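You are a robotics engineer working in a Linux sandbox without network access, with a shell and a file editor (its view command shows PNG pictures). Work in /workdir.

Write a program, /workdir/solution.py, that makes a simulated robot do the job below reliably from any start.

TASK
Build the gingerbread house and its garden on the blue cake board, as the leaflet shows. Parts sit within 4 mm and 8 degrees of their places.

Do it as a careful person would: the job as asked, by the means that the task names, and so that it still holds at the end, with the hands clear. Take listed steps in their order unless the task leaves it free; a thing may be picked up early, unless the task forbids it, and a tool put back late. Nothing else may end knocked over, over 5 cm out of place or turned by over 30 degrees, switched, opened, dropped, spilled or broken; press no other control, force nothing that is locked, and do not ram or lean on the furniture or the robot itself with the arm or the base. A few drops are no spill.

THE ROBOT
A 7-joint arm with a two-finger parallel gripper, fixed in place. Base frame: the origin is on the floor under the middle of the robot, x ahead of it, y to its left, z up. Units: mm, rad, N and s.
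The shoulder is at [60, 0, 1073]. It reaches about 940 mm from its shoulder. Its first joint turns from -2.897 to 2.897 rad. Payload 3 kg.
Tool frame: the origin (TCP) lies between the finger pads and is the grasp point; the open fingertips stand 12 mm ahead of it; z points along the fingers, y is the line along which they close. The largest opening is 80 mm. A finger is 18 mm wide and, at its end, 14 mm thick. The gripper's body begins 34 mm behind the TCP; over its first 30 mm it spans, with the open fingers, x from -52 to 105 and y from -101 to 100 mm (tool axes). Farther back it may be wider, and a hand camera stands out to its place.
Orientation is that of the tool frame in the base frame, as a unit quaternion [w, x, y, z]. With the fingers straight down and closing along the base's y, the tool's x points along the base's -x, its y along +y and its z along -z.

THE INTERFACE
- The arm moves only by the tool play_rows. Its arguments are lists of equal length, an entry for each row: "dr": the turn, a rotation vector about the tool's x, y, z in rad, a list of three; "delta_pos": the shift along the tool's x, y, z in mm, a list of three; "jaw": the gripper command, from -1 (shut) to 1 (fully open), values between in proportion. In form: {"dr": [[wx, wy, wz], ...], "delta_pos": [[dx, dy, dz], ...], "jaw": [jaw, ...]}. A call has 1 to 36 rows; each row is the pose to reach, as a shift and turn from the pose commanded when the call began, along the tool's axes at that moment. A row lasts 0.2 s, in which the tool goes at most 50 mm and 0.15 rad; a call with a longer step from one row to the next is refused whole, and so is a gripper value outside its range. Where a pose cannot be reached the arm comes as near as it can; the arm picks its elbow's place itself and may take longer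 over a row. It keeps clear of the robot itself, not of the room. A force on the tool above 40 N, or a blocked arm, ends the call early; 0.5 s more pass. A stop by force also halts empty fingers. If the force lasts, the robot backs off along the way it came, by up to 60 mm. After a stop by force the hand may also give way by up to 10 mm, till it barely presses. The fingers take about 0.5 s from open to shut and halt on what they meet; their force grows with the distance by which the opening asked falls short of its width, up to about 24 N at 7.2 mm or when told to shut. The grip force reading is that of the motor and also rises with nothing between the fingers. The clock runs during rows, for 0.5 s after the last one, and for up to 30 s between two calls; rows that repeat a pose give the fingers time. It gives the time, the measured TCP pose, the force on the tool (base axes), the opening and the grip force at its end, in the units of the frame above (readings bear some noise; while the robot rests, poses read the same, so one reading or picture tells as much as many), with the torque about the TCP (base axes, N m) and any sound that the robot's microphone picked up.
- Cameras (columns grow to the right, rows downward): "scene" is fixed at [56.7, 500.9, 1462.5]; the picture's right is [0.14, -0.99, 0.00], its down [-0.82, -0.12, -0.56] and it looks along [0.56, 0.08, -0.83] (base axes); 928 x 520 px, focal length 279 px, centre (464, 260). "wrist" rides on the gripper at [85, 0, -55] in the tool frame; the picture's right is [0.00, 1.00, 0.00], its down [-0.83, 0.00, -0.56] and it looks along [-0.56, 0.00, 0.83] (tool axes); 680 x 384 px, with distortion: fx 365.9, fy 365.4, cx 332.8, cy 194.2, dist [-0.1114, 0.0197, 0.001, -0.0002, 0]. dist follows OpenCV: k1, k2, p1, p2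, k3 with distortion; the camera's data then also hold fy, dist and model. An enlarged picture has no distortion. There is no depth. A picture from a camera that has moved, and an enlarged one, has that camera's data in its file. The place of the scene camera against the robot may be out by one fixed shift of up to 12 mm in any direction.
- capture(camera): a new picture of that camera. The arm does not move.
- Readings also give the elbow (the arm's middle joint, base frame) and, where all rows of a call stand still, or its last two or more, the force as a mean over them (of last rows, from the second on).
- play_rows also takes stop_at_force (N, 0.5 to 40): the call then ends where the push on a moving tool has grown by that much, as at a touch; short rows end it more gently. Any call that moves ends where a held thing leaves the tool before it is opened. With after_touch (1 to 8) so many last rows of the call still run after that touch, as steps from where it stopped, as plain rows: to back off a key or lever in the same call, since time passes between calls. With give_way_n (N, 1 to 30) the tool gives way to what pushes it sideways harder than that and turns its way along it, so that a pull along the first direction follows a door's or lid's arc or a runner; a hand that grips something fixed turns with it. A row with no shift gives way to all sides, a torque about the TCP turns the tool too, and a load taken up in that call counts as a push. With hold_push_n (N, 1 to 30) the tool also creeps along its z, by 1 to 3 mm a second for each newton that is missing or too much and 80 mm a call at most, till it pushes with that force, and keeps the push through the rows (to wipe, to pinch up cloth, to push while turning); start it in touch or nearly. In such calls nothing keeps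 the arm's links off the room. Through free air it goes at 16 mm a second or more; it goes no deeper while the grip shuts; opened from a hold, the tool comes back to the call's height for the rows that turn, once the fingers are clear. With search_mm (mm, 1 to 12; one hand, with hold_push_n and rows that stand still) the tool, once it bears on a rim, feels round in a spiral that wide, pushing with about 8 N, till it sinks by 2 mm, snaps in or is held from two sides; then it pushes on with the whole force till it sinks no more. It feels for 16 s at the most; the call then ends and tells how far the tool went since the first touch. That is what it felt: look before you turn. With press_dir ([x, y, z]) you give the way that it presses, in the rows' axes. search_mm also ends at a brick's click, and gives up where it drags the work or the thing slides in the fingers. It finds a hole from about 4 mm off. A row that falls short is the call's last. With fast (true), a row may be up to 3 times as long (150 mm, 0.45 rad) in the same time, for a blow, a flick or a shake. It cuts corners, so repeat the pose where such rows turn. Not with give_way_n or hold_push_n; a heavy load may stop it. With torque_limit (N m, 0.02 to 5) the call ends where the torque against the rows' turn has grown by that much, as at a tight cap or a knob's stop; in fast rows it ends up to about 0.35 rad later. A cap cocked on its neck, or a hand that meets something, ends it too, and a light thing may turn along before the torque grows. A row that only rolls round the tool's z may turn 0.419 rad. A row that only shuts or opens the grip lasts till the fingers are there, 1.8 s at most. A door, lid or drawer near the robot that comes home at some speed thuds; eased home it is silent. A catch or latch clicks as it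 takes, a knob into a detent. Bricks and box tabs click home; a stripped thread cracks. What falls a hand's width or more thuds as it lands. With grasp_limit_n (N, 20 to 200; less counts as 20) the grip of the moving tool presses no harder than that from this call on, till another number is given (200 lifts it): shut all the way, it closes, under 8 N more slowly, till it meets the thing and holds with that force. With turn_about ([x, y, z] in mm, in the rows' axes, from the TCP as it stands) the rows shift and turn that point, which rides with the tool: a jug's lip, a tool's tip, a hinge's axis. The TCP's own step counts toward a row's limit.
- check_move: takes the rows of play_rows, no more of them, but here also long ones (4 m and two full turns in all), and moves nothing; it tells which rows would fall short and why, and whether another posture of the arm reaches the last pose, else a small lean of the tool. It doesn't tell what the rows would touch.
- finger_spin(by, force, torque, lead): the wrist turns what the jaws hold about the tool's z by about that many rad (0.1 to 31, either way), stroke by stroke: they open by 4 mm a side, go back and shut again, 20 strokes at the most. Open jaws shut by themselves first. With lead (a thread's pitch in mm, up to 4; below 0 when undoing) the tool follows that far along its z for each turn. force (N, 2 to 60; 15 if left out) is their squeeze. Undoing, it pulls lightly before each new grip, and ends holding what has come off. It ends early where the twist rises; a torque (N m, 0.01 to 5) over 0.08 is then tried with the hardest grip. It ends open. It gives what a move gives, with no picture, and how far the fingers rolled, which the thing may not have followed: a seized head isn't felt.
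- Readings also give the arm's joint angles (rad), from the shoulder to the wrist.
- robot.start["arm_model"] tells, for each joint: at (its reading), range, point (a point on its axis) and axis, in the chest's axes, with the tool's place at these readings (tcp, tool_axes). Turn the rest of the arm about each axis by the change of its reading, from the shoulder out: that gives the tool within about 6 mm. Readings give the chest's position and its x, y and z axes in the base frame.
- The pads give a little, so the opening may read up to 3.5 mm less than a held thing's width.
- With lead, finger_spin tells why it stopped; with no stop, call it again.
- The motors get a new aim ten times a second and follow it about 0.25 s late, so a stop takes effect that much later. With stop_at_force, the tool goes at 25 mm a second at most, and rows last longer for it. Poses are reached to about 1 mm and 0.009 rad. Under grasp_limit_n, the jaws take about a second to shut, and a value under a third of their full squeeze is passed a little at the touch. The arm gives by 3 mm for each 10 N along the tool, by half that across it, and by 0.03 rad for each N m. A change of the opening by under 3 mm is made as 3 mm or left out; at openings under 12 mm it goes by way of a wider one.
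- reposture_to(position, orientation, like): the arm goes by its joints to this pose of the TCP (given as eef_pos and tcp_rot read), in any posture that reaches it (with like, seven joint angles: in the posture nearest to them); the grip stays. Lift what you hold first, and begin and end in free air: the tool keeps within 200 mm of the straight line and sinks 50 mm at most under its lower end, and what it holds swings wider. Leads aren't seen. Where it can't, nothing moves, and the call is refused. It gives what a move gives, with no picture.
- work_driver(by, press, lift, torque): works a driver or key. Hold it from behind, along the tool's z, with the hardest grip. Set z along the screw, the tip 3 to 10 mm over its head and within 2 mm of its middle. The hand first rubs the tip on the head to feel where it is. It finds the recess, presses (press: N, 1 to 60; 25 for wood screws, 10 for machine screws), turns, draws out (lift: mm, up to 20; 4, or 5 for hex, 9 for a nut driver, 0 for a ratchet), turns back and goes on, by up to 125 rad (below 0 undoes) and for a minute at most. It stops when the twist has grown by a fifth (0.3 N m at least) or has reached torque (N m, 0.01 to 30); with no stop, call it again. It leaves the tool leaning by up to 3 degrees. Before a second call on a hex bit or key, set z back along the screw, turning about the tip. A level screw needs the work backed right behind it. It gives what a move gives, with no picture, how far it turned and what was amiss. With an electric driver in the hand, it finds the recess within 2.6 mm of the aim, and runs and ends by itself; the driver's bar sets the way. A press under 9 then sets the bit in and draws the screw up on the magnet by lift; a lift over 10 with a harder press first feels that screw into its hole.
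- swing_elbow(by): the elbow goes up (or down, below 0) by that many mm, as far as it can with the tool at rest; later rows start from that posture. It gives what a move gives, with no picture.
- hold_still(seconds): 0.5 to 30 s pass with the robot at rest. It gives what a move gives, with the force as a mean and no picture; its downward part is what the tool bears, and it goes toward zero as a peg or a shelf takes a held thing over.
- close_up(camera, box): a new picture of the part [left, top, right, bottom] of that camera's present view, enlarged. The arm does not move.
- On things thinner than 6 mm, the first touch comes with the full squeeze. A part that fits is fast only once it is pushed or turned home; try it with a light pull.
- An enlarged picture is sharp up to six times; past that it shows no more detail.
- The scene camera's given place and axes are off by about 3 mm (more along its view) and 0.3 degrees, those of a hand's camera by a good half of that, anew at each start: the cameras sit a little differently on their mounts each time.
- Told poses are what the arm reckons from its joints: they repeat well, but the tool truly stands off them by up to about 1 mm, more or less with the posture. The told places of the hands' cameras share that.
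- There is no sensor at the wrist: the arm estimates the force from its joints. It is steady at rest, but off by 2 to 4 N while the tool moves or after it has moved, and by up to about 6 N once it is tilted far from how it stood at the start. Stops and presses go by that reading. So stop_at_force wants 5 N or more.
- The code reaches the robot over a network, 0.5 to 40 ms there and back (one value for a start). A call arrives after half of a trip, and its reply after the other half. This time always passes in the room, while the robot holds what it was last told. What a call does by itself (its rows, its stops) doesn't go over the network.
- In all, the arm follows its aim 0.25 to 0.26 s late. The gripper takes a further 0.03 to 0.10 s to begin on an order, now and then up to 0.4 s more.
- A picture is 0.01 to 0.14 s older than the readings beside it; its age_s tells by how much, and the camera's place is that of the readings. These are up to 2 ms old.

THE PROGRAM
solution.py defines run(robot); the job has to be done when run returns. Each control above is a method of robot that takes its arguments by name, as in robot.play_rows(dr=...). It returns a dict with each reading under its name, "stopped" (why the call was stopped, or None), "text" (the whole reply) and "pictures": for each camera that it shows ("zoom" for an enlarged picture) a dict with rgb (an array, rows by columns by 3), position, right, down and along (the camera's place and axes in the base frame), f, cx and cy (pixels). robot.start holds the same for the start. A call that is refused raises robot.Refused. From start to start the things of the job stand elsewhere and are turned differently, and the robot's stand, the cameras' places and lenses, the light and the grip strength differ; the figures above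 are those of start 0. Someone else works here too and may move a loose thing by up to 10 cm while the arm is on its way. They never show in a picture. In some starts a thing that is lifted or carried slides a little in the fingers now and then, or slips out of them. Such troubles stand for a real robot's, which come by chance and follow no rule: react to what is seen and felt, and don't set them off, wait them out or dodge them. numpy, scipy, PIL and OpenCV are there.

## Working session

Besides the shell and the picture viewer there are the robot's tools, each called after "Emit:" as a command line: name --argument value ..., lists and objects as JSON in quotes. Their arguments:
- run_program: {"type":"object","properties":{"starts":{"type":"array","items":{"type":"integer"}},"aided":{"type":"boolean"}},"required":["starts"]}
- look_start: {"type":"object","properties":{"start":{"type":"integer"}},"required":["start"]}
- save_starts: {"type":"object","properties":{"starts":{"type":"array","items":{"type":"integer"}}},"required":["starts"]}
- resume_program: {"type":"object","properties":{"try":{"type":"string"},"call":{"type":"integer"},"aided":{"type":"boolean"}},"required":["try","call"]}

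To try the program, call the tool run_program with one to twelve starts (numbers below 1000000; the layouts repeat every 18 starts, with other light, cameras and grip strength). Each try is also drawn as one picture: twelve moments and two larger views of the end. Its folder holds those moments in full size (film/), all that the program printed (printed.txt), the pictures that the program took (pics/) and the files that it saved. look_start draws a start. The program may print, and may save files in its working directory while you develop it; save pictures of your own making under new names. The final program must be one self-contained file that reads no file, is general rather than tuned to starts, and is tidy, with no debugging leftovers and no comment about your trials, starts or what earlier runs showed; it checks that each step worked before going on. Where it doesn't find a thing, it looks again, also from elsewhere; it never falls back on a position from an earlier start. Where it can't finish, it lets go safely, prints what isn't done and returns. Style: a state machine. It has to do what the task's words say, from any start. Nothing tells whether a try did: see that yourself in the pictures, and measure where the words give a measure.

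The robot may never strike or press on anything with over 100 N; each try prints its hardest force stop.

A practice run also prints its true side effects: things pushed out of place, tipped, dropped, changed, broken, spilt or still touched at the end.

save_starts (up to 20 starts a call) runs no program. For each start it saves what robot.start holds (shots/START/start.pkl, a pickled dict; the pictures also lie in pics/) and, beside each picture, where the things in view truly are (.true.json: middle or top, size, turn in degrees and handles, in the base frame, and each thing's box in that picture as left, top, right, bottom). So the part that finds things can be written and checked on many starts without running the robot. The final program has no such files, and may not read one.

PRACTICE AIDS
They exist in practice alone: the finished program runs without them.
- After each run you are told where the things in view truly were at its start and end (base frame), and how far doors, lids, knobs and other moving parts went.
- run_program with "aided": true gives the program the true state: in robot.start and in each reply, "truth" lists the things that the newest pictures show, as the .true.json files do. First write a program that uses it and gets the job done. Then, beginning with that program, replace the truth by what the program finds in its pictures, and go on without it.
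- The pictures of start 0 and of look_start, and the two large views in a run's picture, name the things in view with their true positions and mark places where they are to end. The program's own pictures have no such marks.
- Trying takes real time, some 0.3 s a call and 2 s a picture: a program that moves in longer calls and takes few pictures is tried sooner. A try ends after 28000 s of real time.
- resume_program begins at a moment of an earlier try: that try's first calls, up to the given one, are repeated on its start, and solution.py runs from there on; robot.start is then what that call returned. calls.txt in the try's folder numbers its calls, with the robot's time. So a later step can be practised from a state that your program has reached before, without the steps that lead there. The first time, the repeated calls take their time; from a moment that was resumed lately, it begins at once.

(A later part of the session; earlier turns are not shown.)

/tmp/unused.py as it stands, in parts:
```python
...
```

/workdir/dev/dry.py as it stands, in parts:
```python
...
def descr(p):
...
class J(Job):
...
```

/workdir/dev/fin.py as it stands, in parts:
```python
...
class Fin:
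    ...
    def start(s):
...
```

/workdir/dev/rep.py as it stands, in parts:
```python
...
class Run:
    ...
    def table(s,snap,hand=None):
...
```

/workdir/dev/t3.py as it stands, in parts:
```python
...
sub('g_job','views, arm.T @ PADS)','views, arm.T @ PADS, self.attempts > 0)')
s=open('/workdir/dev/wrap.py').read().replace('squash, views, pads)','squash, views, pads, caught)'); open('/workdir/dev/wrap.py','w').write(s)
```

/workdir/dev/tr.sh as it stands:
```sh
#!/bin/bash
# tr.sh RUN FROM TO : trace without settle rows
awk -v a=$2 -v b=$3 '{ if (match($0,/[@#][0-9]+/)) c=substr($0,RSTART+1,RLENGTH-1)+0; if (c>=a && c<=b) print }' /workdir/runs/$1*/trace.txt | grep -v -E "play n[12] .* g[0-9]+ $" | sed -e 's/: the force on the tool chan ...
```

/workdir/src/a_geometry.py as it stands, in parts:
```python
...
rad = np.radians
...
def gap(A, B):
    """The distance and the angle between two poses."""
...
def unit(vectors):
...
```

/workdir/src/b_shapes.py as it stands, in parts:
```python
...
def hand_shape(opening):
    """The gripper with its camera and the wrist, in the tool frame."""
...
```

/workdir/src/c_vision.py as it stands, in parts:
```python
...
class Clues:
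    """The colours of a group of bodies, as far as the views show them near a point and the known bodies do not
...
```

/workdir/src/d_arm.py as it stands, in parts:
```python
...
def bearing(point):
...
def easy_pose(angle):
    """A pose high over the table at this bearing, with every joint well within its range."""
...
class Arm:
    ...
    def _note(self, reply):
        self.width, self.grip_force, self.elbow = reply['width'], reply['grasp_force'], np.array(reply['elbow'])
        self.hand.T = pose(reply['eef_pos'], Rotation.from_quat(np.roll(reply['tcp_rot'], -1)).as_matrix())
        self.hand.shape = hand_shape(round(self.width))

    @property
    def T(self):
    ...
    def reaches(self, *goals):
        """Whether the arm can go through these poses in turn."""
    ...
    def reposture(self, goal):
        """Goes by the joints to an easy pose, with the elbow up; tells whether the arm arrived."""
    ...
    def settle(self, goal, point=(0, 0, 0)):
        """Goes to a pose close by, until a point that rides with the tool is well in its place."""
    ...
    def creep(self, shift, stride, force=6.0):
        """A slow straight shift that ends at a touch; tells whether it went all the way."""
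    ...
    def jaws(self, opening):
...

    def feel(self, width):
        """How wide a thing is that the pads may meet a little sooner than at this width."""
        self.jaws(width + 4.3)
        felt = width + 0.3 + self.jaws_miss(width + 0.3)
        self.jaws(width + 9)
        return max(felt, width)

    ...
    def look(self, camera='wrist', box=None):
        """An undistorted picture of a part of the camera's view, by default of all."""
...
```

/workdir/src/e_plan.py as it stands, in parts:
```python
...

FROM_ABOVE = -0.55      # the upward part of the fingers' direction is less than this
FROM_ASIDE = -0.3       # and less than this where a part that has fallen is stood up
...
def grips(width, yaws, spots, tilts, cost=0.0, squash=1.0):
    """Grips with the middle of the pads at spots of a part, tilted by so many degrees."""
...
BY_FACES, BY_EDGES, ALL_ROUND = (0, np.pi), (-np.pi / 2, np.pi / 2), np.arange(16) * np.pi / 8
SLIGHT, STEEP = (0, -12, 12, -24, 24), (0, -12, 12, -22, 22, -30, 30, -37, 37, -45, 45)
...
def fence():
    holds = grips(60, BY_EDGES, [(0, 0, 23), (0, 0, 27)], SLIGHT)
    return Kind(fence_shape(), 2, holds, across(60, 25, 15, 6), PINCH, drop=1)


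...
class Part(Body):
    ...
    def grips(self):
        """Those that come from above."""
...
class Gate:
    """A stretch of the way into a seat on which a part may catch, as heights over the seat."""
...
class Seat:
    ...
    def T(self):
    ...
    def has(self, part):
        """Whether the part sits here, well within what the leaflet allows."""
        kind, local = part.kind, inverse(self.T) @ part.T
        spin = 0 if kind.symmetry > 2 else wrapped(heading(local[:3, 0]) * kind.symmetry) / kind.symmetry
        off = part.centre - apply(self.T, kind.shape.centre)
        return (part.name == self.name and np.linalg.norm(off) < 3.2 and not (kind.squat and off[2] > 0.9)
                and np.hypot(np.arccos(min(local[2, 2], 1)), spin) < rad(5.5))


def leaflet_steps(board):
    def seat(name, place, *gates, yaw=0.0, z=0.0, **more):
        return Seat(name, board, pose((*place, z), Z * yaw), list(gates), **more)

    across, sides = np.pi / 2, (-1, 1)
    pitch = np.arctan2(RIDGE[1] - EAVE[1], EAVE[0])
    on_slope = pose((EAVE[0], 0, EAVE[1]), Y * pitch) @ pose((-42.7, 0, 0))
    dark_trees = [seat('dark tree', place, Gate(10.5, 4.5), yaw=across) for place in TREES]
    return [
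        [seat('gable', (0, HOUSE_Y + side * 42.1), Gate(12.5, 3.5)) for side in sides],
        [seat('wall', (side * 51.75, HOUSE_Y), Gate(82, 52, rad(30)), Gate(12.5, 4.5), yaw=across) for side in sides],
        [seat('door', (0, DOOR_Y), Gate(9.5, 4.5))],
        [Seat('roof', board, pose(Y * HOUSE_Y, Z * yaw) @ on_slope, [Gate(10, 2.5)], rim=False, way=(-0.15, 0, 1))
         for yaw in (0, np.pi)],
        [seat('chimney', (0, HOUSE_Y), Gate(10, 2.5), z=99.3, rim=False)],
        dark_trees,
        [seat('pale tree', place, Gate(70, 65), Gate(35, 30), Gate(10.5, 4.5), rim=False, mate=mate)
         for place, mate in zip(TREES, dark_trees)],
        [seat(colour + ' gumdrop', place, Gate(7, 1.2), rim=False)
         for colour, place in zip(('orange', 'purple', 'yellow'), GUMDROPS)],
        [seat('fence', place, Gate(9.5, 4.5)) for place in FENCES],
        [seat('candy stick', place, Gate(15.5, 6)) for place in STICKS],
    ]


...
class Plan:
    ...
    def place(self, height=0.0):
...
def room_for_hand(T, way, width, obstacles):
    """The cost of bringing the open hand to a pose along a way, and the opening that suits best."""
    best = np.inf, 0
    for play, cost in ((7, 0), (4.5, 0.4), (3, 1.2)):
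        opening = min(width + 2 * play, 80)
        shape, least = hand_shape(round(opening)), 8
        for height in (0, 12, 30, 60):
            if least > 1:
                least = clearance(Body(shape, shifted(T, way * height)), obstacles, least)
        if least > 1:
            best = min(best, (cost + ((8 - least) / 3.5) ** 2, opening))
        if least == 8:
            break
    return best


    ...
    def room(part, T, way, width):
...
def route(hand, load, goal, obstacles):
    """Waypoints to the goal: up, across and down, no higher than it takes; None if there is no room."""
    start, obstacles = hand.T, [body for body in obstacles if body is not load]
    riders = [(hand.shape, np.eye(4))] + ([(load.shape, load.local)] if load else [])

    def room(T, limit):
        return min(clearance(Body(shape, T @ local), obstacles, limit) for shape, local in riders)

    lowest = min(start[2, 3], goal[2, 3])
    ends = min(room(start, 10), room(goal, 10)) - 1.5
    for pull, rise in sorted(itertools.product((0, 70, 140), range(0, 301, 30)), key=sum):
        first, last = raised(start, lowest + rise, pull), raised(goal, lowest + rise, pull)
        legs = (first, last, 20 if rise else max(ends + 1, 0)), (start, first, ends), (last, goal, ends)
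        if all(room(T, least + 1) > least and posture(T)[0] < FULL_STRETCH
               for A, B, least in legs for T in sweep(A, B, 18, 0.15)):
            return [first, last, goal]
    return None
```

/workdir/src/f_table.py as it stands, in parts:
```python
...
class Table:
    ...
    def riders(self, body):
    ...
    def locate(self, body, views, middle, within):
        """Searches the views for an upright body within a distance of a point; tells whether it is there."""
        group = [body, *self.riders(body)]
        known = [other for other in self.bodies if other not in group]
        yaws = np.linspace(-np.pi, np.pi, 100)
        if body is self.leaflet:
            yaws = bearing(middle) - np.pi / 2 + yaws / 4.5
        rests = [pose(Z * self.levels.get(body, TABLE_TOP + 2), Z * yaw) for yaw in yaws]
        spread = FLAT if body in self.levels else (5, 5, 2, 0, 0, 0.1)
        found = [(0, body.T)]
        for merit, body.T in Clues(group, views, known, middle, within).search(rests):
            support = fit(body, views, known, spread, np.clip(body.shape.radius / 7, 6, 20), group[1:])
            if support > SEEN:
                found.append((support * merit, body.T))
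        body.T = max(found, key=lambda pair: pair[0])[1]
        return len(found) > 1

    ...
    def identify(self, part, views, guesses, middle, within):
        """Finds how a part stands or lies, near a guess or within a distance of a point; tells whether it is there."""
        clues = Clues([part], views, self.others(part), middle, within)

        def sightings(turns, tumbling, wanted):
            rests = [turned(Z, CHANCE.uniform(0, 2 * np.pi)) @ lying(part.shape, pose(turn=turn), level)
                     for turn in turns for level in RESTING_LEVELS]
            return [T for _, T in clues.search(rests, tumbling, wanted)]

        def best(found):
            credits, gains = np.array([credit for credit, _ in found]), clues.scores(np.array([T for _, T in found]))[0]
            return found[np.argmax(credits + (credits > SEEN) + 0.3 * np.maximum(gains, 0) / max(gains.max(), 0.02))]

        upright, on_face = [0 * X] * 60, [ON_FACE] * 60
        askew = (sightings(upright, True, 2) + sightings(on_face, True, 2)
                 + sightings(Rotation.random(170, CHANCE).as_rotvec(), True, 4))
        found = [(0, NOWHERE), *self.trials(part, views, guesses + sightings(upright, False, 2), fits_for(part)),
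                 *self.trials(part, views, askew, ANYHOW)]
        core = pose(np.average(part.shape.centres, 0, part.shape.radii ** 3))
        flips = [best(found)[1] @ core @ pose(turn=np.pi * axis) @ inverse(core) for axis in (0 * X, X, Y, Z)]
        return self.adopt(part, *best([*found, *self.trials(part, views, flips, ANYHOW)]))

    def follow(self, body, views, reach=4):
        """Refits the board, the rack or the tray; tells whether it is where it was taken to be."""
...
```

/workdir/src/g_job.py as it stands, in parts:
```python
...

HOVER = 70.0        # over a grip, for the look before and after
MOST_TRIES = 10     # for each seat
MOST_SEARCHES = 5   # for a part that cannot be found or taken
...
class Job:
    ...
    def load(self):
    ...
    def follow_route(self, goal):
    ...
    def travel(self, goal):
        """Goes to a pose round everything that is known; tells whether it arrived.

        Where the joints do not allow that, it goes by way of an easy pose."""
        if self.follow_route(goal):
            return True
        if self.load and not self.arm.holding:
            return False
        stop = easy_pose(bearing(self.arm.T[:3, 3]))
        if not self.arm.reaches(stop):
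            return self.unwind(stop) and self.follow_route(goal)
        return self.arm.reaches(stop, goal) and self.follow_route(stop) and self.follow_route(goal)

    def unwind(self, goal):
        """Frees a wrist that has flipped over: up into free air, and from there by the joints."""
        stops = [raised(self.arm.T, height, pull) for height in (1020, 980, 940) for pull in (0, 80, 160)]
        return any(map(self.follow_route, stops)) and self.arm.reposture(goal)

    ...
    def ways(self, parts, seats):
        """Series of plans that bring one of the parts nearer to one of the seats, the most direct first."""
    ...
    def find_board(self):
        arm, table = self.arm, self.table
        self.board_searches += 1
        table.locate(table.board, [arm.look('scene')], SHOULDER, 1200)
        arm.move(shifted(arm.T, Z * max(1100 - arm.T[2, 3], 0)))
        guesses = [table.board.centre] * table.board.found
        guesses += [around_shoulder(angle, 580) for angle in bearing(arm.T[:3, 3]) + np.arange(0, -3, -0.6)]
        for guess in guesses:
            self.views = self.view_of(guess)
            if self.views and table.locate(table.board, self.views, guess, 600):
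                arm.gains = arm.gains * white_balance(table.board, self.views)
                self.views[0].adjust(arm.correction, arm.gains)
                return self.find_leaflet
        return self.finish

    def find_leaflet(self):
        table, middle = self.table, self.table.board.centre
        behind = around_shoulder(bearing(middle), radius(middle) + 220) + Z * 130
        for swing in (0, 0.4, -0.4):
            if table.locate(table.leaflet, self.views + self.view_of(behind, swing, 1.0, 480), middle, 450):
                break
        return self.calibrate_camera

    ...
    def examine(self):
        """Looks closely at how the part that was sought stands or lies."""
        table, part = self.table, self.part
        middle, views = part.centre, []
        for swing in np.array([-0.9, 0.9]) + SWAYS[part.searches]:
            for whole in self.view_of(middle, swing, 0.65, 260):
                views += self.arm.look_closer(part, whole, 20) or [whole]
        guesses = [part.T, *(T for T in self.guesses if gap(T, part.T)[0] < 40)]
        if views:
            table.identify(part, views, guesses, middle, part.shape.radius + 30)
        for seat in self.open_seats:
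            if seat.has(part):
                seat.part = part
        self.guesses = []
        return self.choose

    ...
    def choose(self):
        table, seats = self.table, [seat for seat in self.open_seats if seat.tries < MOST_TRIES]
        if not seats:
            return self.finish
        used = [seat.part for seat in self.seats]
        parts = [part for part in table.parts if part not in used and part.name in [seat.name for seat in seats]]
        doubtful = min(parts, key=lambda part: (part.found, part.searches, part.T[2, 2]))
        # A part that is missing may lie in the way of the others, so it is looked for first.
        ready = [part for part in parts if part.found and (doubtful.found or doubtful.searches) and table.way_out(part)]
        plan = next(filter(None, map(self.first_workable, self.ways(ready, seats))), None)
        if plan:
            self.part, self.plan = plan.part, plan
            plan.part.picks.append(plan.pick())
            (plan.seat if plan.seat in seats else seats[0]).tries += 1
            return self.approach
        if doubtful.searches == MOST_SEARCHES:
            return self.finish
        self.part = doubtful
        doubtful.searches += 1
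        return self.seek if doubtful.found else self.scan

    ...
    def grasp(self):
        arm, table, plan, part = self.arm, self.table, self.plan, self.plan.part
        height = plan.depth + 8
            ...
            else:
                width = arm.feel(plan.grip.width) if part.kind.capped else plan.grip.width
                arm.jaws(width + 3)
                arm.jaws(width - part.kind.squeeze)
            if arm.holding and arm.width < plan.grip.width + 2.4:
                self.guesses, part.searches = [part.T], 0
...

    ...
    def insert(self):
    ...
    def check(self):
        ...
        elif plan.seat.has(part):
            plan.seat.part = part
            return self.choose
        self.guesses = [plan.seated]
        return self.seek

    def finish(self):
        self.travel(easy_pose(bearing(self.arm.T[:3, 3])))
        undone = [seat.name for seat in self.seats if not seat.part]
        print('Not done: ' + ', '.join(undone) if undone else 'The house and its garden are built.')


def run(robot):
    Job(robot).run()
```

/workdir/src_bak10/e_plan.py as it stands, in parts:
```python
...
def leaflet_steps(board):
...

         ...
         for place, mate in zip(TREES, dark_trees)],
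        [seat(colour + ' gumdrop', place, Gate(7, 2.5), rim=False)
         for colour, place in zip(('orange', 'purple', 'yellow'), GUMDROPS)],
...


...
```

```bash
cd /workdir; cat > /tmp/e2.py <<'E'
import sys; sys.path.insert(0,'/workdir/dev'); from sub import sub
# planner: the hover pose and the goal of a route must be free
sub('e_plan',"FROM_ABOVE = -0.55 ","HOVER = 70.0            # over a grip, for the look before and after\nFROM_ABOVE = -0.55 ")
sub('g_job',"HOVER = 70.0        # over a grip, for the look before and after\n","")
sub('e_plan',"for height in (0, 12, 30, 60):","for height in (0, HOVER, 12, 30, 50):")
sub('e_plan','''    lowest = min(start[2, 3], goal[2, 3])
    ends =''','''    if room(goal, 1) < 1:
        return None
    lowest = min(start[2, 3], goal[2, 3])
    ends =''')
sub('e_plan','''    holds = grips(60, BY_EDGES, [(0, 0, 23), (0, 0, 27)], SLIGHT)
''','''    holds = grips(60, BY_EDGES, [(0, 0, 23), (0, 0, 27)], SLIGHT) + grips(60, BY_EDGES, [(0, 0, 31)], SLIGHT, 4)
''')
sub('e_plan',"[seat('fence', place, Gate(9.5, 4.5))","[seat('fence', place, Gate(9.5, 3.5))")
sub('e_plan',"Gate(7, 1.2)","Gate(7, 2.5)")
sub('e_plan','''        """Whether the part sits here, well within what the leaflet allows."""
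''','''        """Whether the part sits here: well within what is allowed, or just within if it cannot be bettered."""
        distance, angle = (3.8, rad(7.5)) if part.searches or self.tries > 4 else (3.2, rad(5.5))
''')
sub('e_plan',"np.linalg.norm(off) < 3.2 and","np.linalg.norm(off) < distance and")
sub('e_plan',"spin) < rad(5.5))","spin) < angle)")
# no views
sub('f_table','''        group = [body, *self.riders(body)]
''','''        if not views:
            return False
        group = [body, *self.riders(body)]
''')
sub('f_table','''        clues = Clues([part], views''','''        if not views:
            return False
        clues = Clues([part], views''')
sub('g_job','''        if views:
            table.identify(part, views, guesses, middle, part.shape.radius + 30)
''','''        table.identify(part, views, guesses, middle, part.shape.radius + 30)
''')
sub('g_job',"if self.views and table.locate(","if table.locate(")
# wound shoulder
sub('d_arm','''        self.hand.shape = hand_shape(round(self.width))
''','''        self.hand.shape = hand_shape(round(self.width))
        self.wound = abs(reply['joint angles'][2]) > 1.3    # so that straight moves soon come to an end
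''')
sub('g_job','''        if not self.arm.reaches(stop):
            return self.unwind(stop) and self.follow_route(goal)
        return''','''        if self.arm.wound or not self.arm.reaches(stop):
            return self.unwind() and self.follow_route(goal)
        return''')
sub('g_job','''    def unwind(self, goal):
        """Frees a wrist that has flipped over: up into free air, and from there by the joints."""''','''    def unwind(self):
        """Frees an arm that has wound up or flipped its wrist: up into free air, and from there by the joints."""''')
sub('g_job',"self.arm.reposture(goal)","self.arm.reposture(easy_pose(bearing(self.arm.T[:3, 3])))")
sub('g_job','''        used = [seat.part for seat in self.seats]
''','''        if self.arm.wound:
            self.unwind()
        used = [seat.part for seat in self.seats]
''')
# coax
sub('g_job','''            plan.seat.part = part
            return self.choose
        self.guesses = [plan.seated]
        return self.seek
''','''            plan.seat.part = part
            return self.choose
        elif part.kind.squat and plan.seat in self.seats and gap(part.T, plan.seated)[0] < 6 and self.attempts < 3:
            return self.coax
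        self.guesses = [plan.seated]
        return self.seek

    def coax(self):
        """Drags a part that is perched on its socket's rim toward its low side, so that it drops in."""
        arm, plan, part = self.arm, self.plan, self.plan.part
        self.attempts += 1
        if not self.travel(plan.place(30)):
            return self.seek
        self.table.follow(plan.seat.base, [arm.look()])
        arm.settle(plan.place(30))
        if not arm.creep(plan.way * -30, 3):
            arm.creep(plan.way * 30, 4, 8)
            return self.seek
        arm.settle(plan.place())
        arm.clasp(plan.grip.width, part.kind.squeeze)
        forward = unit(arm.T[:3, 0] * [1, 1, 0])
        arm.creep(forward * np.copysign(3, forward @ part.T[:3, 2]), 1, 9)
        return self.release
''')
sub('g_job','''                width = arm.feel(plan.grip.width) if part.kind.capped else plan.grip.width
                arm.jaws(width + 3)
                arm.jaws(width - part.kind.squeeze)
''','''                arm.clasp(arm.feel(plan.grip.width) if part.kind.capped else plan.grip.width, part.kind.squeeze)
''')
sub('d_arm','''    def feel(self, width):''','''    def clasp(self, width, squeeze):
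        """Shuts the jaws on a thing from close by, so that they meet it slowly."""
        self.jaws(width + 3)
        self.jaws(width - squeeze)

    def feel(self, width):''')
E
python3 /tmp/e2.py; awk 'length>120' src/*.py; python3 - <<'E'
import pickle
d=pickle.load(open('/workdir/shots/0/start.pkl','rb')) if __import__('os').path.exists('/workdir/shots/0/start.pkl') else None
print(d.keys() if d else __import__('os').listdir('/workdir/shots'))
E
cat dev/dry.py
```

```text
dict_keys(['stopped', 'text', 'time_s', 'eef_pos', 'tcp_rot', 'force', 'torque', 'width', 'grasp_force', 'joint angles', 'elbow', 'chest position', 'chest axes', 'pictures', 'arm_model'])
"""dry.py first last starts... : offline plans for steps first..last"""
from rep import *
SRC={**{s:'025_start%d'%s for s in (0,4,6,8,9,10,14,15)},**{s:'024_start%d'%s for s in (1,2,3,5,7)},**{s:'027_start%d'%s for s in (11,12,13,16,17)}}
def first_table(s):
    f=f'/workdir/data/snap_{s}.pkl'
    if not os.path.exists(f):
        L=pickle.load(open(f'/workdir/runs/{SRC[s]}/log.pkl','rb')); S=[e for e in L if e[0]=='state' and e[1] in('choose','_exp')]
        pickle.dump(S[0][3]['snap'],open(f,'wb'))
    return Run.table(None,pickle.load(open(f,'rb')))
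def descr(p):
    pk,pl=p.pick(),p.place()
    return '%s t%.0f/%.0f z%.0f s%.0f/%.0f b%.1f/%.1f o%.0f/%.0f%s'%(p.part.name[:3],np.degrees(np.arccos(min(1,-pk[2,2]))),np.degrees(np.arccos(min(1,-pl[2,2]))),apply(p.grip.pose@PADS,[0,0,0])[2],max(posture(pk)[0],posture(p.pick(HOVER))[0]),posture(pl)[0],posture(pk)[1],posture(pl)[1],p.pick_opening-p.grip.width,p.place_opening-p.grip.width,(' L%.0f'%np.degrees(twist(p.grip.tipped)[3]) if p.grip.span>p.grip.width else '')+' w%g'%p.grip.width)
def ok(p): return strain(p.pick(HOVER))<np.inf and strain(p.place(HOVER))<np.inf
class J(Job):
    def __init__(s,t): s.table=t
    def first_workable(s,c): return next((p for p in itertools.islice(c,60) if ok(p)),None)
if __name__=='__main__':
  a,b=int(sys.argv[1]),int(sys.argv[2])
  for s in map(int,sys.argv[3:] or range(18)):
    t=first_table(s); steps=leaflet_steps(t.board); out=[]; t0=time.time(); used=[]; j=J(t)
    for k,step in enumerate(steps[:b+1]):
        n=0
        while any(not x.part for x in step) and n<8:
            n+=1; seats=[x for x in step if not x.part]; parts=[p for p in t.parts if p not in used and p.name in [x.name for x in seats]]
            if k<a:
                seat=seats[0]; p=next(p for p in parts if p.name==seat.name); p.put(seat.T,t.board); seat.part=p; used.append(p); continue
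            q=next(filter(None,map(j.first_workable,j.ways(parts,seats))),None)
            if not q: out.append('NONE '+seats[0].name); break
            q.part.put(q.seated,None if q.seat.base is TABLE else q.seat.base)
            if q.seat in seats: q.seat.part=q.part; used.append(q.part)
            else: out.append('PARK '+descr(q)+' at r%.0f'%radius(q.part.centre))
    print(s,'; '.join(out),'%.0fs'%(time.time()-t0),flush=True)
```

```bash
cd /workdir; cat > dev/g5.py <<'E'
from dry import *
def at(run,call,state='choose'):
    r=Run(run); e=[e for e in r.S if e[2]==call and e[1]==state][0]; d=e[3]; t=r.table(d['snap']); t.cloth=d['cloth'].astype(float)
    steps=leaflet_steps(t.board); S=[s for st in steps for s in st]
    for s,(p,n) in zip(S,d['seats']): s.part,s.tries=(None if p is None else t.parts[p]),n
    j=J(t); j.steps=steps; seats=j.open_seats; used=[s.part for s in S]
    parts=[p for p in t.parts if p not in used and p.name in [x.name for x in seats]]
    t0=time.time(); q=next(filter(None,map(j.first_workable,j.ways(parts,seats))),None)
    print(run,call,q and descr(q),q and q.seat in seats,'%.0fs'%(time.time()-t0))
at('044_start226',793); at('044_start232',762); at('044_start232',704)
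E
./py g5.py; python3 dev/mk.py dev stop=15 resume=044_start232:686 state=check; (nohup ./py dry.py 0 9 > /tmp/dry.txt 2>&1 &)
```

```text
044_start226 793 fen t7/0 z31 s650/675 b0.7/0.9 o14/14 w60 True 0s
044_start232 762 None None 12s
044_start232 704 pur t27/30 z18 s436/430 b-0.3/-0.4 o14/14 w19.5 True 6s
resume at seek
2294 lines
```

Emit:
resume_program --try "044_start232" --call 686 --aided true

```text
start 232: the program ran to its end; ended at 1146 s after 60 calls; force stops 0; side effects: none; picture: runs/045_start232/film.png
truly, at the start (base frame, mm): cake board middle [498.0, 461.0, 754.0], turned -46.0 degrees; gingerbread gable middle [282.0, 695.0, 802.0], turned -44.0 degrees; gingerbread wall middle [190.0, 709.0, 779.0], turned -44.0 degrees; gingerbread roof middle [698.0, 311.0, 757.0], turned -46.0 degrees; dark tree biscuit middle [100.0, 649.0, 785.0], turned -44.0 degrees; pale tree biscuit middle [136.0, 688.0, 789.0], turned -44.0 degrees; fence wafer middle [63.0, 611.0, 767.0], turned -44.0 degrees; candy stick middle [221.0, 533.0, 778.0], turned -44.0 degrees; gingerbread gable middle [290.0, 761.0, 802.0], turned -44.0 degrees; gingerbread wall middle [271.0, 632.0, 779.0], turned -44.0 degrees; gingerbread roof middle [775.0, 232.0, 757.0], turned -46.0 degrees; dark tree biscuit middle [165.0, 587.0, 785.0], turned -44.0 degrees; pale tree biscuit middle [202.0, 625.0, 789.0], turned -44.0 degrees; fence wafer middle [128.0, 549.0, 767.0], turned -44.0 degrees; candy stick middle [258.0, 572.0, 778.0], turned -44.0 degrees; chocolate door middle [185.0, 495.0, 773.0], turned -44.0 degrees
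truly, at the end (base frame, mm): cake board middle [497.0, 461.0, 754.0], turned -46.0 degrees; gingerbread gable middle [496.0, 460.0, 806.0], turned -46.0 degrees; gingerbread wall middle [491.0, 526.0, 783.0], turned -136.0 degrees; gingerbread roof middle [556.0, 459.0, 843.0], turned -47.0 degrees; dark tree biscuit middle [406.0, 521.0, 789.0], turned 44.0 degrees; pale tree biscuit middle [406.0, 521.0, 793.0], turned -46.0 degrees; fence wafer middle [63.0, 611.0, 767.0], turned -44.0 degrees; candy stick middle [221.0, 533.0, 778.0], turned -44.0 degrees; gingerbread gable middle [557.0, 518.0, 806.0], turned -46.0 degrees; gingerbread wall middle [561.0, 452.0, 783.0], turned -136.0 degrees; gingerbread roof middle [498.0, 519.0, 843.0], turned 133.0 degrees; dark tree biscuit middle [553.0, 367.0, 789.0], turned -137.0 degrees; pale tree biscuit middle [553.0, 366.0, 793.0], turned 134.0 degrees; fence wafer middle [128.0, 549.0, 767.0], turned -44.0 degrees; candy stick middle [258.0, 571.0, 778.0], turned -44.0 degrees; chocolate door middle [482.0, 447.0, 777.0], turned 134.0 degrees
real 148 s, sim 1146 s, calls 746
```

```bash
cd /workdir; dev/tr.sh 045_start232 680 900 | cut -c1-150; cat /tmp/dry.txt
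```

```text
CHECK @686 t0 real0 yellow gumdrop off [0.3 1.9 2.6|15.3 -0.8 -6.6]
   #688 play n6 d[-1.3,-1.7,-1.1] f[0.3,-0.4,0.4] w33.6 g0 
   #692 play n22 d[-44.6,44.8,-0.3] f[0.7,-0.1,-0.1] w33.6 g0 
  fit board [689,690,693,694] 0.78 [0 0 0.1|0 0.1 0] err[-1.4,1.0,0.8] -0 t0
  ident yellow gumdrop [689,690,693,694] True [0.86,0.86] [0.3 1.8 2.8|14.6 -0.7 -6.3] 
COAX @694 t1078 real14 
   #696 play n14 d[-42.6,-0.8,94.6] f[1.2,-0.1,-1.0] w33.6 g0 
  fit board [697] 0.86 [0.2 -0.6 0.5|0 0 -0.1] err[-1.6,0.5,1.1] -1 t0
   #698 play n10 d[11.2,-0.1,27.8] f[1.6,0.4,0.2] w33.6 g0 
   #699 play n3 d[0,0,0] f[1.7,0.7,0.6] w22.4 g0 
   #700 play n3 d[0,0,0] f[1.7,0.4,0.3] w17.6 g8 
   #701 play n3 d[-2.8,0,1.1] f[0.9,-0.9,1.2] w17.6 g7 
RELEASE @701 t1090 real33 yellow gumdrop off [0.3 1.8 2.8|14.6 -0.7 -6.3]
   #702 play n3 d[0,0,0] f[1.1,-0.6,1.1] w33.6 g0 
   #703 play n7 d[-10.1,0.1,-25.4] f[-1.2,-0.7,-0.7] w33.6 g0 
CHECK @703 t1094 real43 yellow gumdrop off [0 0 0|0 0 0]
   #705 play n13 d[5.1,16.5,-105.3] f[2.2,0.8,0.1] w33.6 g0 
   #709 play n22 d[-44.7,-44.8,0.1] f[1.9,1.8,-0.3] w33.6 g0 
  fit board [706,707,710,711] 0.78 [-0.1 0.5 0.3|0 0.1 0] err[-0.3,0.9,1.0] -1 t0
  ident yellow gumdrop [706,707,710,711] True [0.86,0.86] [1.0 0.5 0.1|1.7 -2.1 -101.3] 
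CHOOSE @711 t1102 real58 
APPROACH @712 t1102 real67 purple gumdrop grip [0 1.5 20.6|-23.5 -23.5 -87.8] open 34/34 try 2
   #713 play n3 d[0,0,0] f[2.0,1.7,-0.1] w33.6 g0 
   #715 play n25 d[-86.7,16.1,53.5] f[2.0,0,-0.5] w33.6 g0 
   #716 swin n0 d[0] f[1.9,0,-0.6] w33.6 g0 
  fit board [717,718] 0.85 [0 -0.4 0.1|0 0 0] err[-0.6,0.6,0.8] -1 t0
  fit purple gumdrop [717,718] 0.84 [0 0 0|0 0 0]
GRASP @718 t1115 real78 
   #719 play n3 d[23.6,-0.1,40.5] f[1.4,-1.1,-0.2] w33.6 g0 
  fit purple gumdrop [720,721] 0.81 [0 -0.1 0|0 0 0]
   #722 play n8 d[11.8,0,20.3] f[1.8,-1.9,-1.0] w33.6 g0 
   #723 play n3 d[0,0,0] f[1.9,-1.3,-0.9] w22.4 g0 
   #724 play n3 d[0,0,0] f[1.6,-1.2,-0.7] w17.6 g9 
LIFT @724 t1122 real90 
   #725 play n6 d[-8.0,0,-13.8] f[0.3,-0.9,-2.3] w17.6 g9 
   #726 play n5 d[-11.3,0,-22.3] f[-0.1,-0.5,0.2] w17.6 g10 
CARRY @726 t1125 real97 
   #728 play n8 d[6.3,0.4,6.6] f[0.6,-0.5,-0.2] w17.6 g10 
  held purple gumdrop [729,730] as 0.42 best 0.43  
  fit board [729] 0.88 [0.1 -0.2 0.3|0 0 0] err[-0.6,0.5,0.9] -1 t0
INSERT @730 t1127 real104 
   #731 play n6 d[11.1,0,19.2] f[1.4,0.9,-0.5] w17.6 g10 
  held purple gumdrop [732,733] as 0.37 best 0.37  
  fit board [732] 0.82 [0.2 -0.1 0.4|0 0 0] err[-0.5,0.3,1.0] -0 t0
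   #734 play n7 d[4.7,0,8.1] f[2.6,1.3,0.6] w17.6 g10 
  held purple gumdrop [735,736] as 0.26 best 0.29  
  fit board [735] 0.76 [0.2 -0.1 0.3|0 0 0] err[-0.4,0.1,1.0] -0 t0
RELEASE @736 t1133 real121 purple gumdrop off [0.3 -0.9 2.4|-0.1 0 -0.4]
   #737 play n3 d[0,0,0] f[1.1,0.4,-0.2] w33.6 g0 
   #738 play n7 d[-13.8,0,-23.8] f[1.9,0.5,-0.4] w33.6 g0 
CHECK @738 t1137 real132 purple gumdrop off [0 0 0|0 0 0]
   #740 play n15 d[-12.9,15.3,-102.8] f[0.9,0,-0.2] w33.6 g0 
   #744 play n22 d[-44.6,-44.8,0] f[1.6,0.5,-0.8] w33.6 g0 
  fit board [741,742,745,746] 0.79 [-0.5 0.6 0|0 0.1 0] err[-0.3,0.8,0.7] -0 t0
  ident purple gumdrop [741,742,745,746] True [0.82,0.82] [0.8 -0.3 0|1.0 -2.2 -130.6] 
CHOOSE @746 t1146 real148 
0  29s
1  30s
2  33s
3  36s
4  31s
5  37s
6  39s
7  41s
8  43s
9  37s
10 PARK roo t37/37 z20 s650/650 b0.3/0.3 o14/14 w27 at r807 36s
11  39s
12  28s
13  38s
14  38s
15  30s
16  29s
17  33s
```

```bash
cd /workdir; python3 dev/mk.py dev stop=16 resume=044_start234:627
```

```text
resume at choose
2294 lines
```

Emit:
resume_program --try "044_start234" --call 627 --aided true

```text
start 234: the program ran to its end; ended at 1060 s after 59 calls; force stops 0; side effects: none; picture: runs/046_start234/film.png
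truly, at the start (base frame, mm): cake board middle [362.0, 427.0, 754.0], turned -51.0 degrees; gingerbread gable middle [189.0, 648.0, 802.0], turned -45.0 degrees; gingerbread wall middle [98.0, 665.0, 779.0], turned -45.0 degrees; gingerbread roof middle [551.0, 262.0, 757.0], turned -43.0 degrees; dark tree biscuit middle [6.0, 607.0, 785.0], turned -45.0 degrees; pale tree biscuit middle [43.0, 644.0, 789.0], turned -45.0 degrees; fence wafer middle [-32.0, 569.0, 767.0], turned -45.0 degrees; candy stick middle [124.0, 488.0, 778.0], turned -45.0 degrees; gingerbread gable middle [198.0, 714.0, 802.0], turned -45.0 degrees; gingerbread wall middle [177.0, 585.0, 779.0], turned -45.0 degrees; gingerbread roof middle [631.0, 187.0, 757.0], turned -43.0 degrees; dark tree biscuit middle [69.0, 543.0, 785.0], turned -45.0 degrees; pale tree biscuit middle [107.0, 581.0, 789.0], turned -45.0 degrees; fence wafer middle [32.0, 506.0, 767.0], turned -45.0 degrees; candy stick middle [162.0, 525.0, 778.0], turned -45.0 degrees; chocolate door middle [87.0, 450.0, 773.0], turned -45.0 degrees
truly, at the end (base frame, mm): cake board middle [362.0, 427.0, 754.0], turned -51.0 degrees; gingerbread gable middle [361.0, 426.0, 806.0], turned -51.0 degrees; gingerbread roof middle [367.0, 485.0, 843.0], turned 129.0 degrees; dark tree biscuit middle [275.0, 494.0, 789.0], turned 39.0 degrees; pale tree biscuit middle [275.0, 494.0, 793.0], turned -51.0 degrees; fence wafer middle [241.0, 431.0, 771.0], turned -51.0 degrees; candy stick middle [124.0, 488.0, 778.0], turned -45.0 degrees; gingerbread gable middle [426.0, 479.0, 806.0], turned -51.0 degrees; gingerbread roof middle [419.0, 420.0, 843.0], turned -51.0 degrees; dark tree biscuit middle [409.0, 328.0, 789.0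], turned -141.0 degrees; pale tree biscuit middle [410.0, 328.0, 793.0], turned 129.0 degrees; fence wafer middle [32.0, 506.0, 767.0], turned -45.0 degrees; candy stick middle [162.0, 525.0, 778.0], turned -45.0 degrees; chocolate door middle [346.0, 413.0, 777.0], turned 129.0 degrees; biscuit chimney middle [394.0, 453.0, 877.0], turned -51.0 degrees; gumdrop middle [293.0, 430.0, 765.0], turned 19.0 degrees
real 160 s, sim 1060 s, calls 686
```

```bash
cd /workdir; dev/tr.sh 046_start234 620 900 | cut -c1-150 | head -30; cat > dev/t20.py <<'E'
from rep import *
r=Run('046_start234')
for c in range(627,640):
    if c in r.C and r.C[c][2] not in('close_up','check_move'):
        e=r.C[c]; print(c,e[2],e[4].get('eef_pos'),e[4].get('elbow'),e[4].get('joint angles'))
E
./py t20.py
```

```text
CHOOSE @627 t0 real0 
   #629 play n9 d[0.3,0.1,-120.0] f[-0.5,0.4,-1.0] w33.1 g0 
   #630 swin n0 d[0] f[0.4,0.3,-1.3] w33.1 g0 
   #631 repo n0 d[0] f[0.7,-0.7,0.5] w33.1 g0 
APPROACH @632 t986 real13 fence grip [0 0 30.0|0 0 -90.0] open 74/74 try 1
   #633 play n3 d[0,0,0] f[0.7,-0.6,0.5] w73.1 g0 
   #634 play n3 d[0,0,0] f[0.7,-0.7,0.5] w69.1 g0 
   #635 play n3 d[0,0,0] f[0.7,-0.6,0.5] w66.1 g0 
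   #636 play n3 d[0,0,0] f[0.6,-0.6,0.4] w62.1 g0 
   #637 play n3 d[0,0,0] f[0.7,-0.6,0.4] w4.0 g0 
   #638 play n3 d[0,0,0] f[0.7,-0.6,0.4] w73.8 g0 
   #639 play n3 d[0,0,0] f[0.7,-0.7,0.4] w69.8 g0 
   #640 play n3 d[0,0,0] f[0.6,-0.6,0.4] w66.8 g0 
   #641 play n3 d[0,0,0] f[0.6,-0.6,0.4] w62.8 g0 
   #642 play n3 d[0,0,0] f[0.7,-0.6,0.4] w7.4 g0 
   #643 play n3 d[0,0,0] f[0.7,-0.6,0.4] w73.3 g0 
   #644 play n3 d[0,0,0] f[0.7,-0.6,0.5] w69.1 g0 
   #645 play n3 d[0,0,0] f[0.6,-0.6,0.4] w66.2 g0 
   #646 play n3 d[0,0,0] f[0.7,-0.6,0.4] w62.3 g0 
   #647 play n3 d[0,0,0] f[0.7,-0.6,0.4] w74.2 g0 
   #649 play n16 d[-126.8,218.9,88.8] f[0.7,0,0] w74.2 g0 
   #650 play n15 d[-222.7,-41.3,79.7] f[0.1,1.4,0.1] w74.2 g0 
   #651 swin n0 d[0] f[0.1,1.4,0] w74.2 g0 
  fit rack [652,653] 0.69 [-0.1 -0.8 0.8|0 0 0]
  fit fence [652,653] 0.69 [-0.1 0.1 0.1|0 0 -0.1] err[0.7,0.7,1.4] -0 t0
GRASP @653 t1016 real53 
   #654 play n3 d[-0.6,0.3,42.5] f[1.3,0.8,-1.2] w74.2 g0 
  fit fence [655,656] 0.71 [0 -0.1 0.1|0 0 0] err[0.6,0.6,1.4] -0 t0
   #661 play n10 d[0,0,27.8] f[-0.4,-0.4,-0.9] w74.2 g0 
   #662 play n3 d[0,0,0] f[-0.4,-0.4,-0.9] w62.3 g0 
629 play_rows [367.3, 317.0, 1020.5] [-45.0, 119.1, 1358.0] [2.779, 0.574, -2.035, 2.456, 0.59, 1.052, -1.613]
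630 swing_elbow [367.4, 316.9, 1020.4] [-37.9, 110.2, 1364.1] [2.815, 0.538, -2.065, 2.459, 0.55, 1.031, -1.583]
631 reposture_to [387.6, 336.8, 1020.2] [81.1, 18.0, 1397.9] [0.838, -0.171, -0.037, 2.405, -0.01, 0.904, -0.778]
633 play_rows [387.6, 336.9, 1020.1] [81.0, 19.0, 1398.0] [0.84, -0.169, -0.038, 2.403, -0.01, 0.904, -0.78]
634 play_rows [387.6, 336.9, 1020.1] [81.0, 19.0, 1398.0] [0.838, -0.169, -0.038, 2.403, -0.01, 0.904, -0.78]
635 play_rows [387.6, 336.9, 1020.1] [81.0, 19.0, 1398.0] [0.84, -0.169, -0.038, 2.403, -0.01, 0.904, -0.78]
636 play_rows [387.6, 336.9, 1020.1] [81.0, 19.0, 1398.0] [0.838, -0.169, -0.038, 2.403, -0.01, 0.904, -0.78]
637 play_rows [387.6, 336.9, 1020.1] [81.0, 19.0, 1398.0] [0.838, -0.169, -0.038, 2.403, -0.01, 0.904, -0.78]
638 play_rows [387.6, 336.9, 1020.1] [81.0, 19.0, 1398.0] [0.838, -0.169, -0.038, 2.403, -0.01, 0.904, -0.78]
639 play_rows [387.6, 336.9, 1020.1] [81.0, 19.0, 1398.0] [0.838, -0.169, -0.038, 2.403, -0.01, 0.904, -0.78]
```

```bash
cd /workdir; ls runs | tail -4; diff -r src src_bak12 | grep -c '^[<>]'; awk 'length>120' src/*.py; python3 dev/mk.py final; python3 /tmp/unused.py; dev/tr.sh 046_start234 660 900 | cut -c1-150 | tail -22
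```

```text
044_start233
044_start234
045_start232
046_start234
75
2194 lines
['__len__']
   #665 play n5 d[0,-0.1,-25.0] f[0.2,1.6,-1.5] w59.9 g2 
CARRY @665 t1030 real78 
   #667 play n18 d[96.0,290.7,0.9] f[3.1,-0.5,0.3] w59.9 g2 
  held fence [668,669] as 0.90 best 0.92   err[0.9,1.0,1.5] -0 t0
  fit board [668] 0.74 [1.0 0.7 0.4|0 0 0.2] err[1.4,-0.3,1.0] -0 t0
INSERT @669 t1034 real92 
   #670 play n6 d[0,0,23.3] f[-0.4,1.9,-1.0] w59.9 g2 
  held fence [671,672] as 0.75 best 0.88 MOVED [0.4 0.4 -1.2|-0.1 -0.1 0]  err[0.7,0.4,2.5] -0 t0
  fit board [671] 0.69 [-0.2 -0.2 1.1|0 0 -0.2] err[1.1,-0.3,1.8] -0 t0
   #673 play n9 d[0,0,12.9] f[1.3,1.0,-0.9] w59.9 g2 
  held fence [674,675] as 0.82 best 0.82   err[0.2,0.2,2.7] -0 t2
  fit board [674] 0.71 [-0.1 -0.2 0.4|0 0 0.1] err[0.9,-0.4,1.1] -0 t0
RELEASE @675 t1043 real122 fence off [-0.5 -0.3 1.8|-0.2 -0.3 0]
   #676 play n3 d[0,0,0] f[1.1,0.8,-0.9] w74.0 g0 
   #677 play n8 d[0,0.1,-31.8] f[-0.6,0.7,1.1] w74.0 g0 
CHECK @677 t1048 real139 fence off [0 0 0|0 0 0]
   #679 play n9 d[44.5,-3.4,-89.6] f[0.1,0,-2.4] w74.0 g0 
   #683 play n20 d[-46.6,0,-0.1] f[-0.2,1.0,0.2] w74.0 g0 
   #684 play n19 d[3.1,42.7,0.3] f[0.3,0.8,-2.6] w74.0 g0 
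  fit board [680,681,685,686] 0.81 [0 -0.3 0.1|0 -0.1 -0.2] err[0.6,-0.6,0.8] -0 t0
  ident fence [680,681,685,686] True [0.9,0.89,0.9,0.9] [-0.3 0.1 -0.2|0.2 0.1 0]  err[0.4,-0.6,0.1] -0 t0
CHOOSE @686 t1060 real160 
```

```bash
cd /workdir; rm -rf src_bak12; cp -r src src_bak12; df -h . | tail -1; du -sh runs; python3 dev/mk.py dev
```

```text
/dev/vda        252G  9.3G   72G  12% /
7.8G	runs
2294 lines
```

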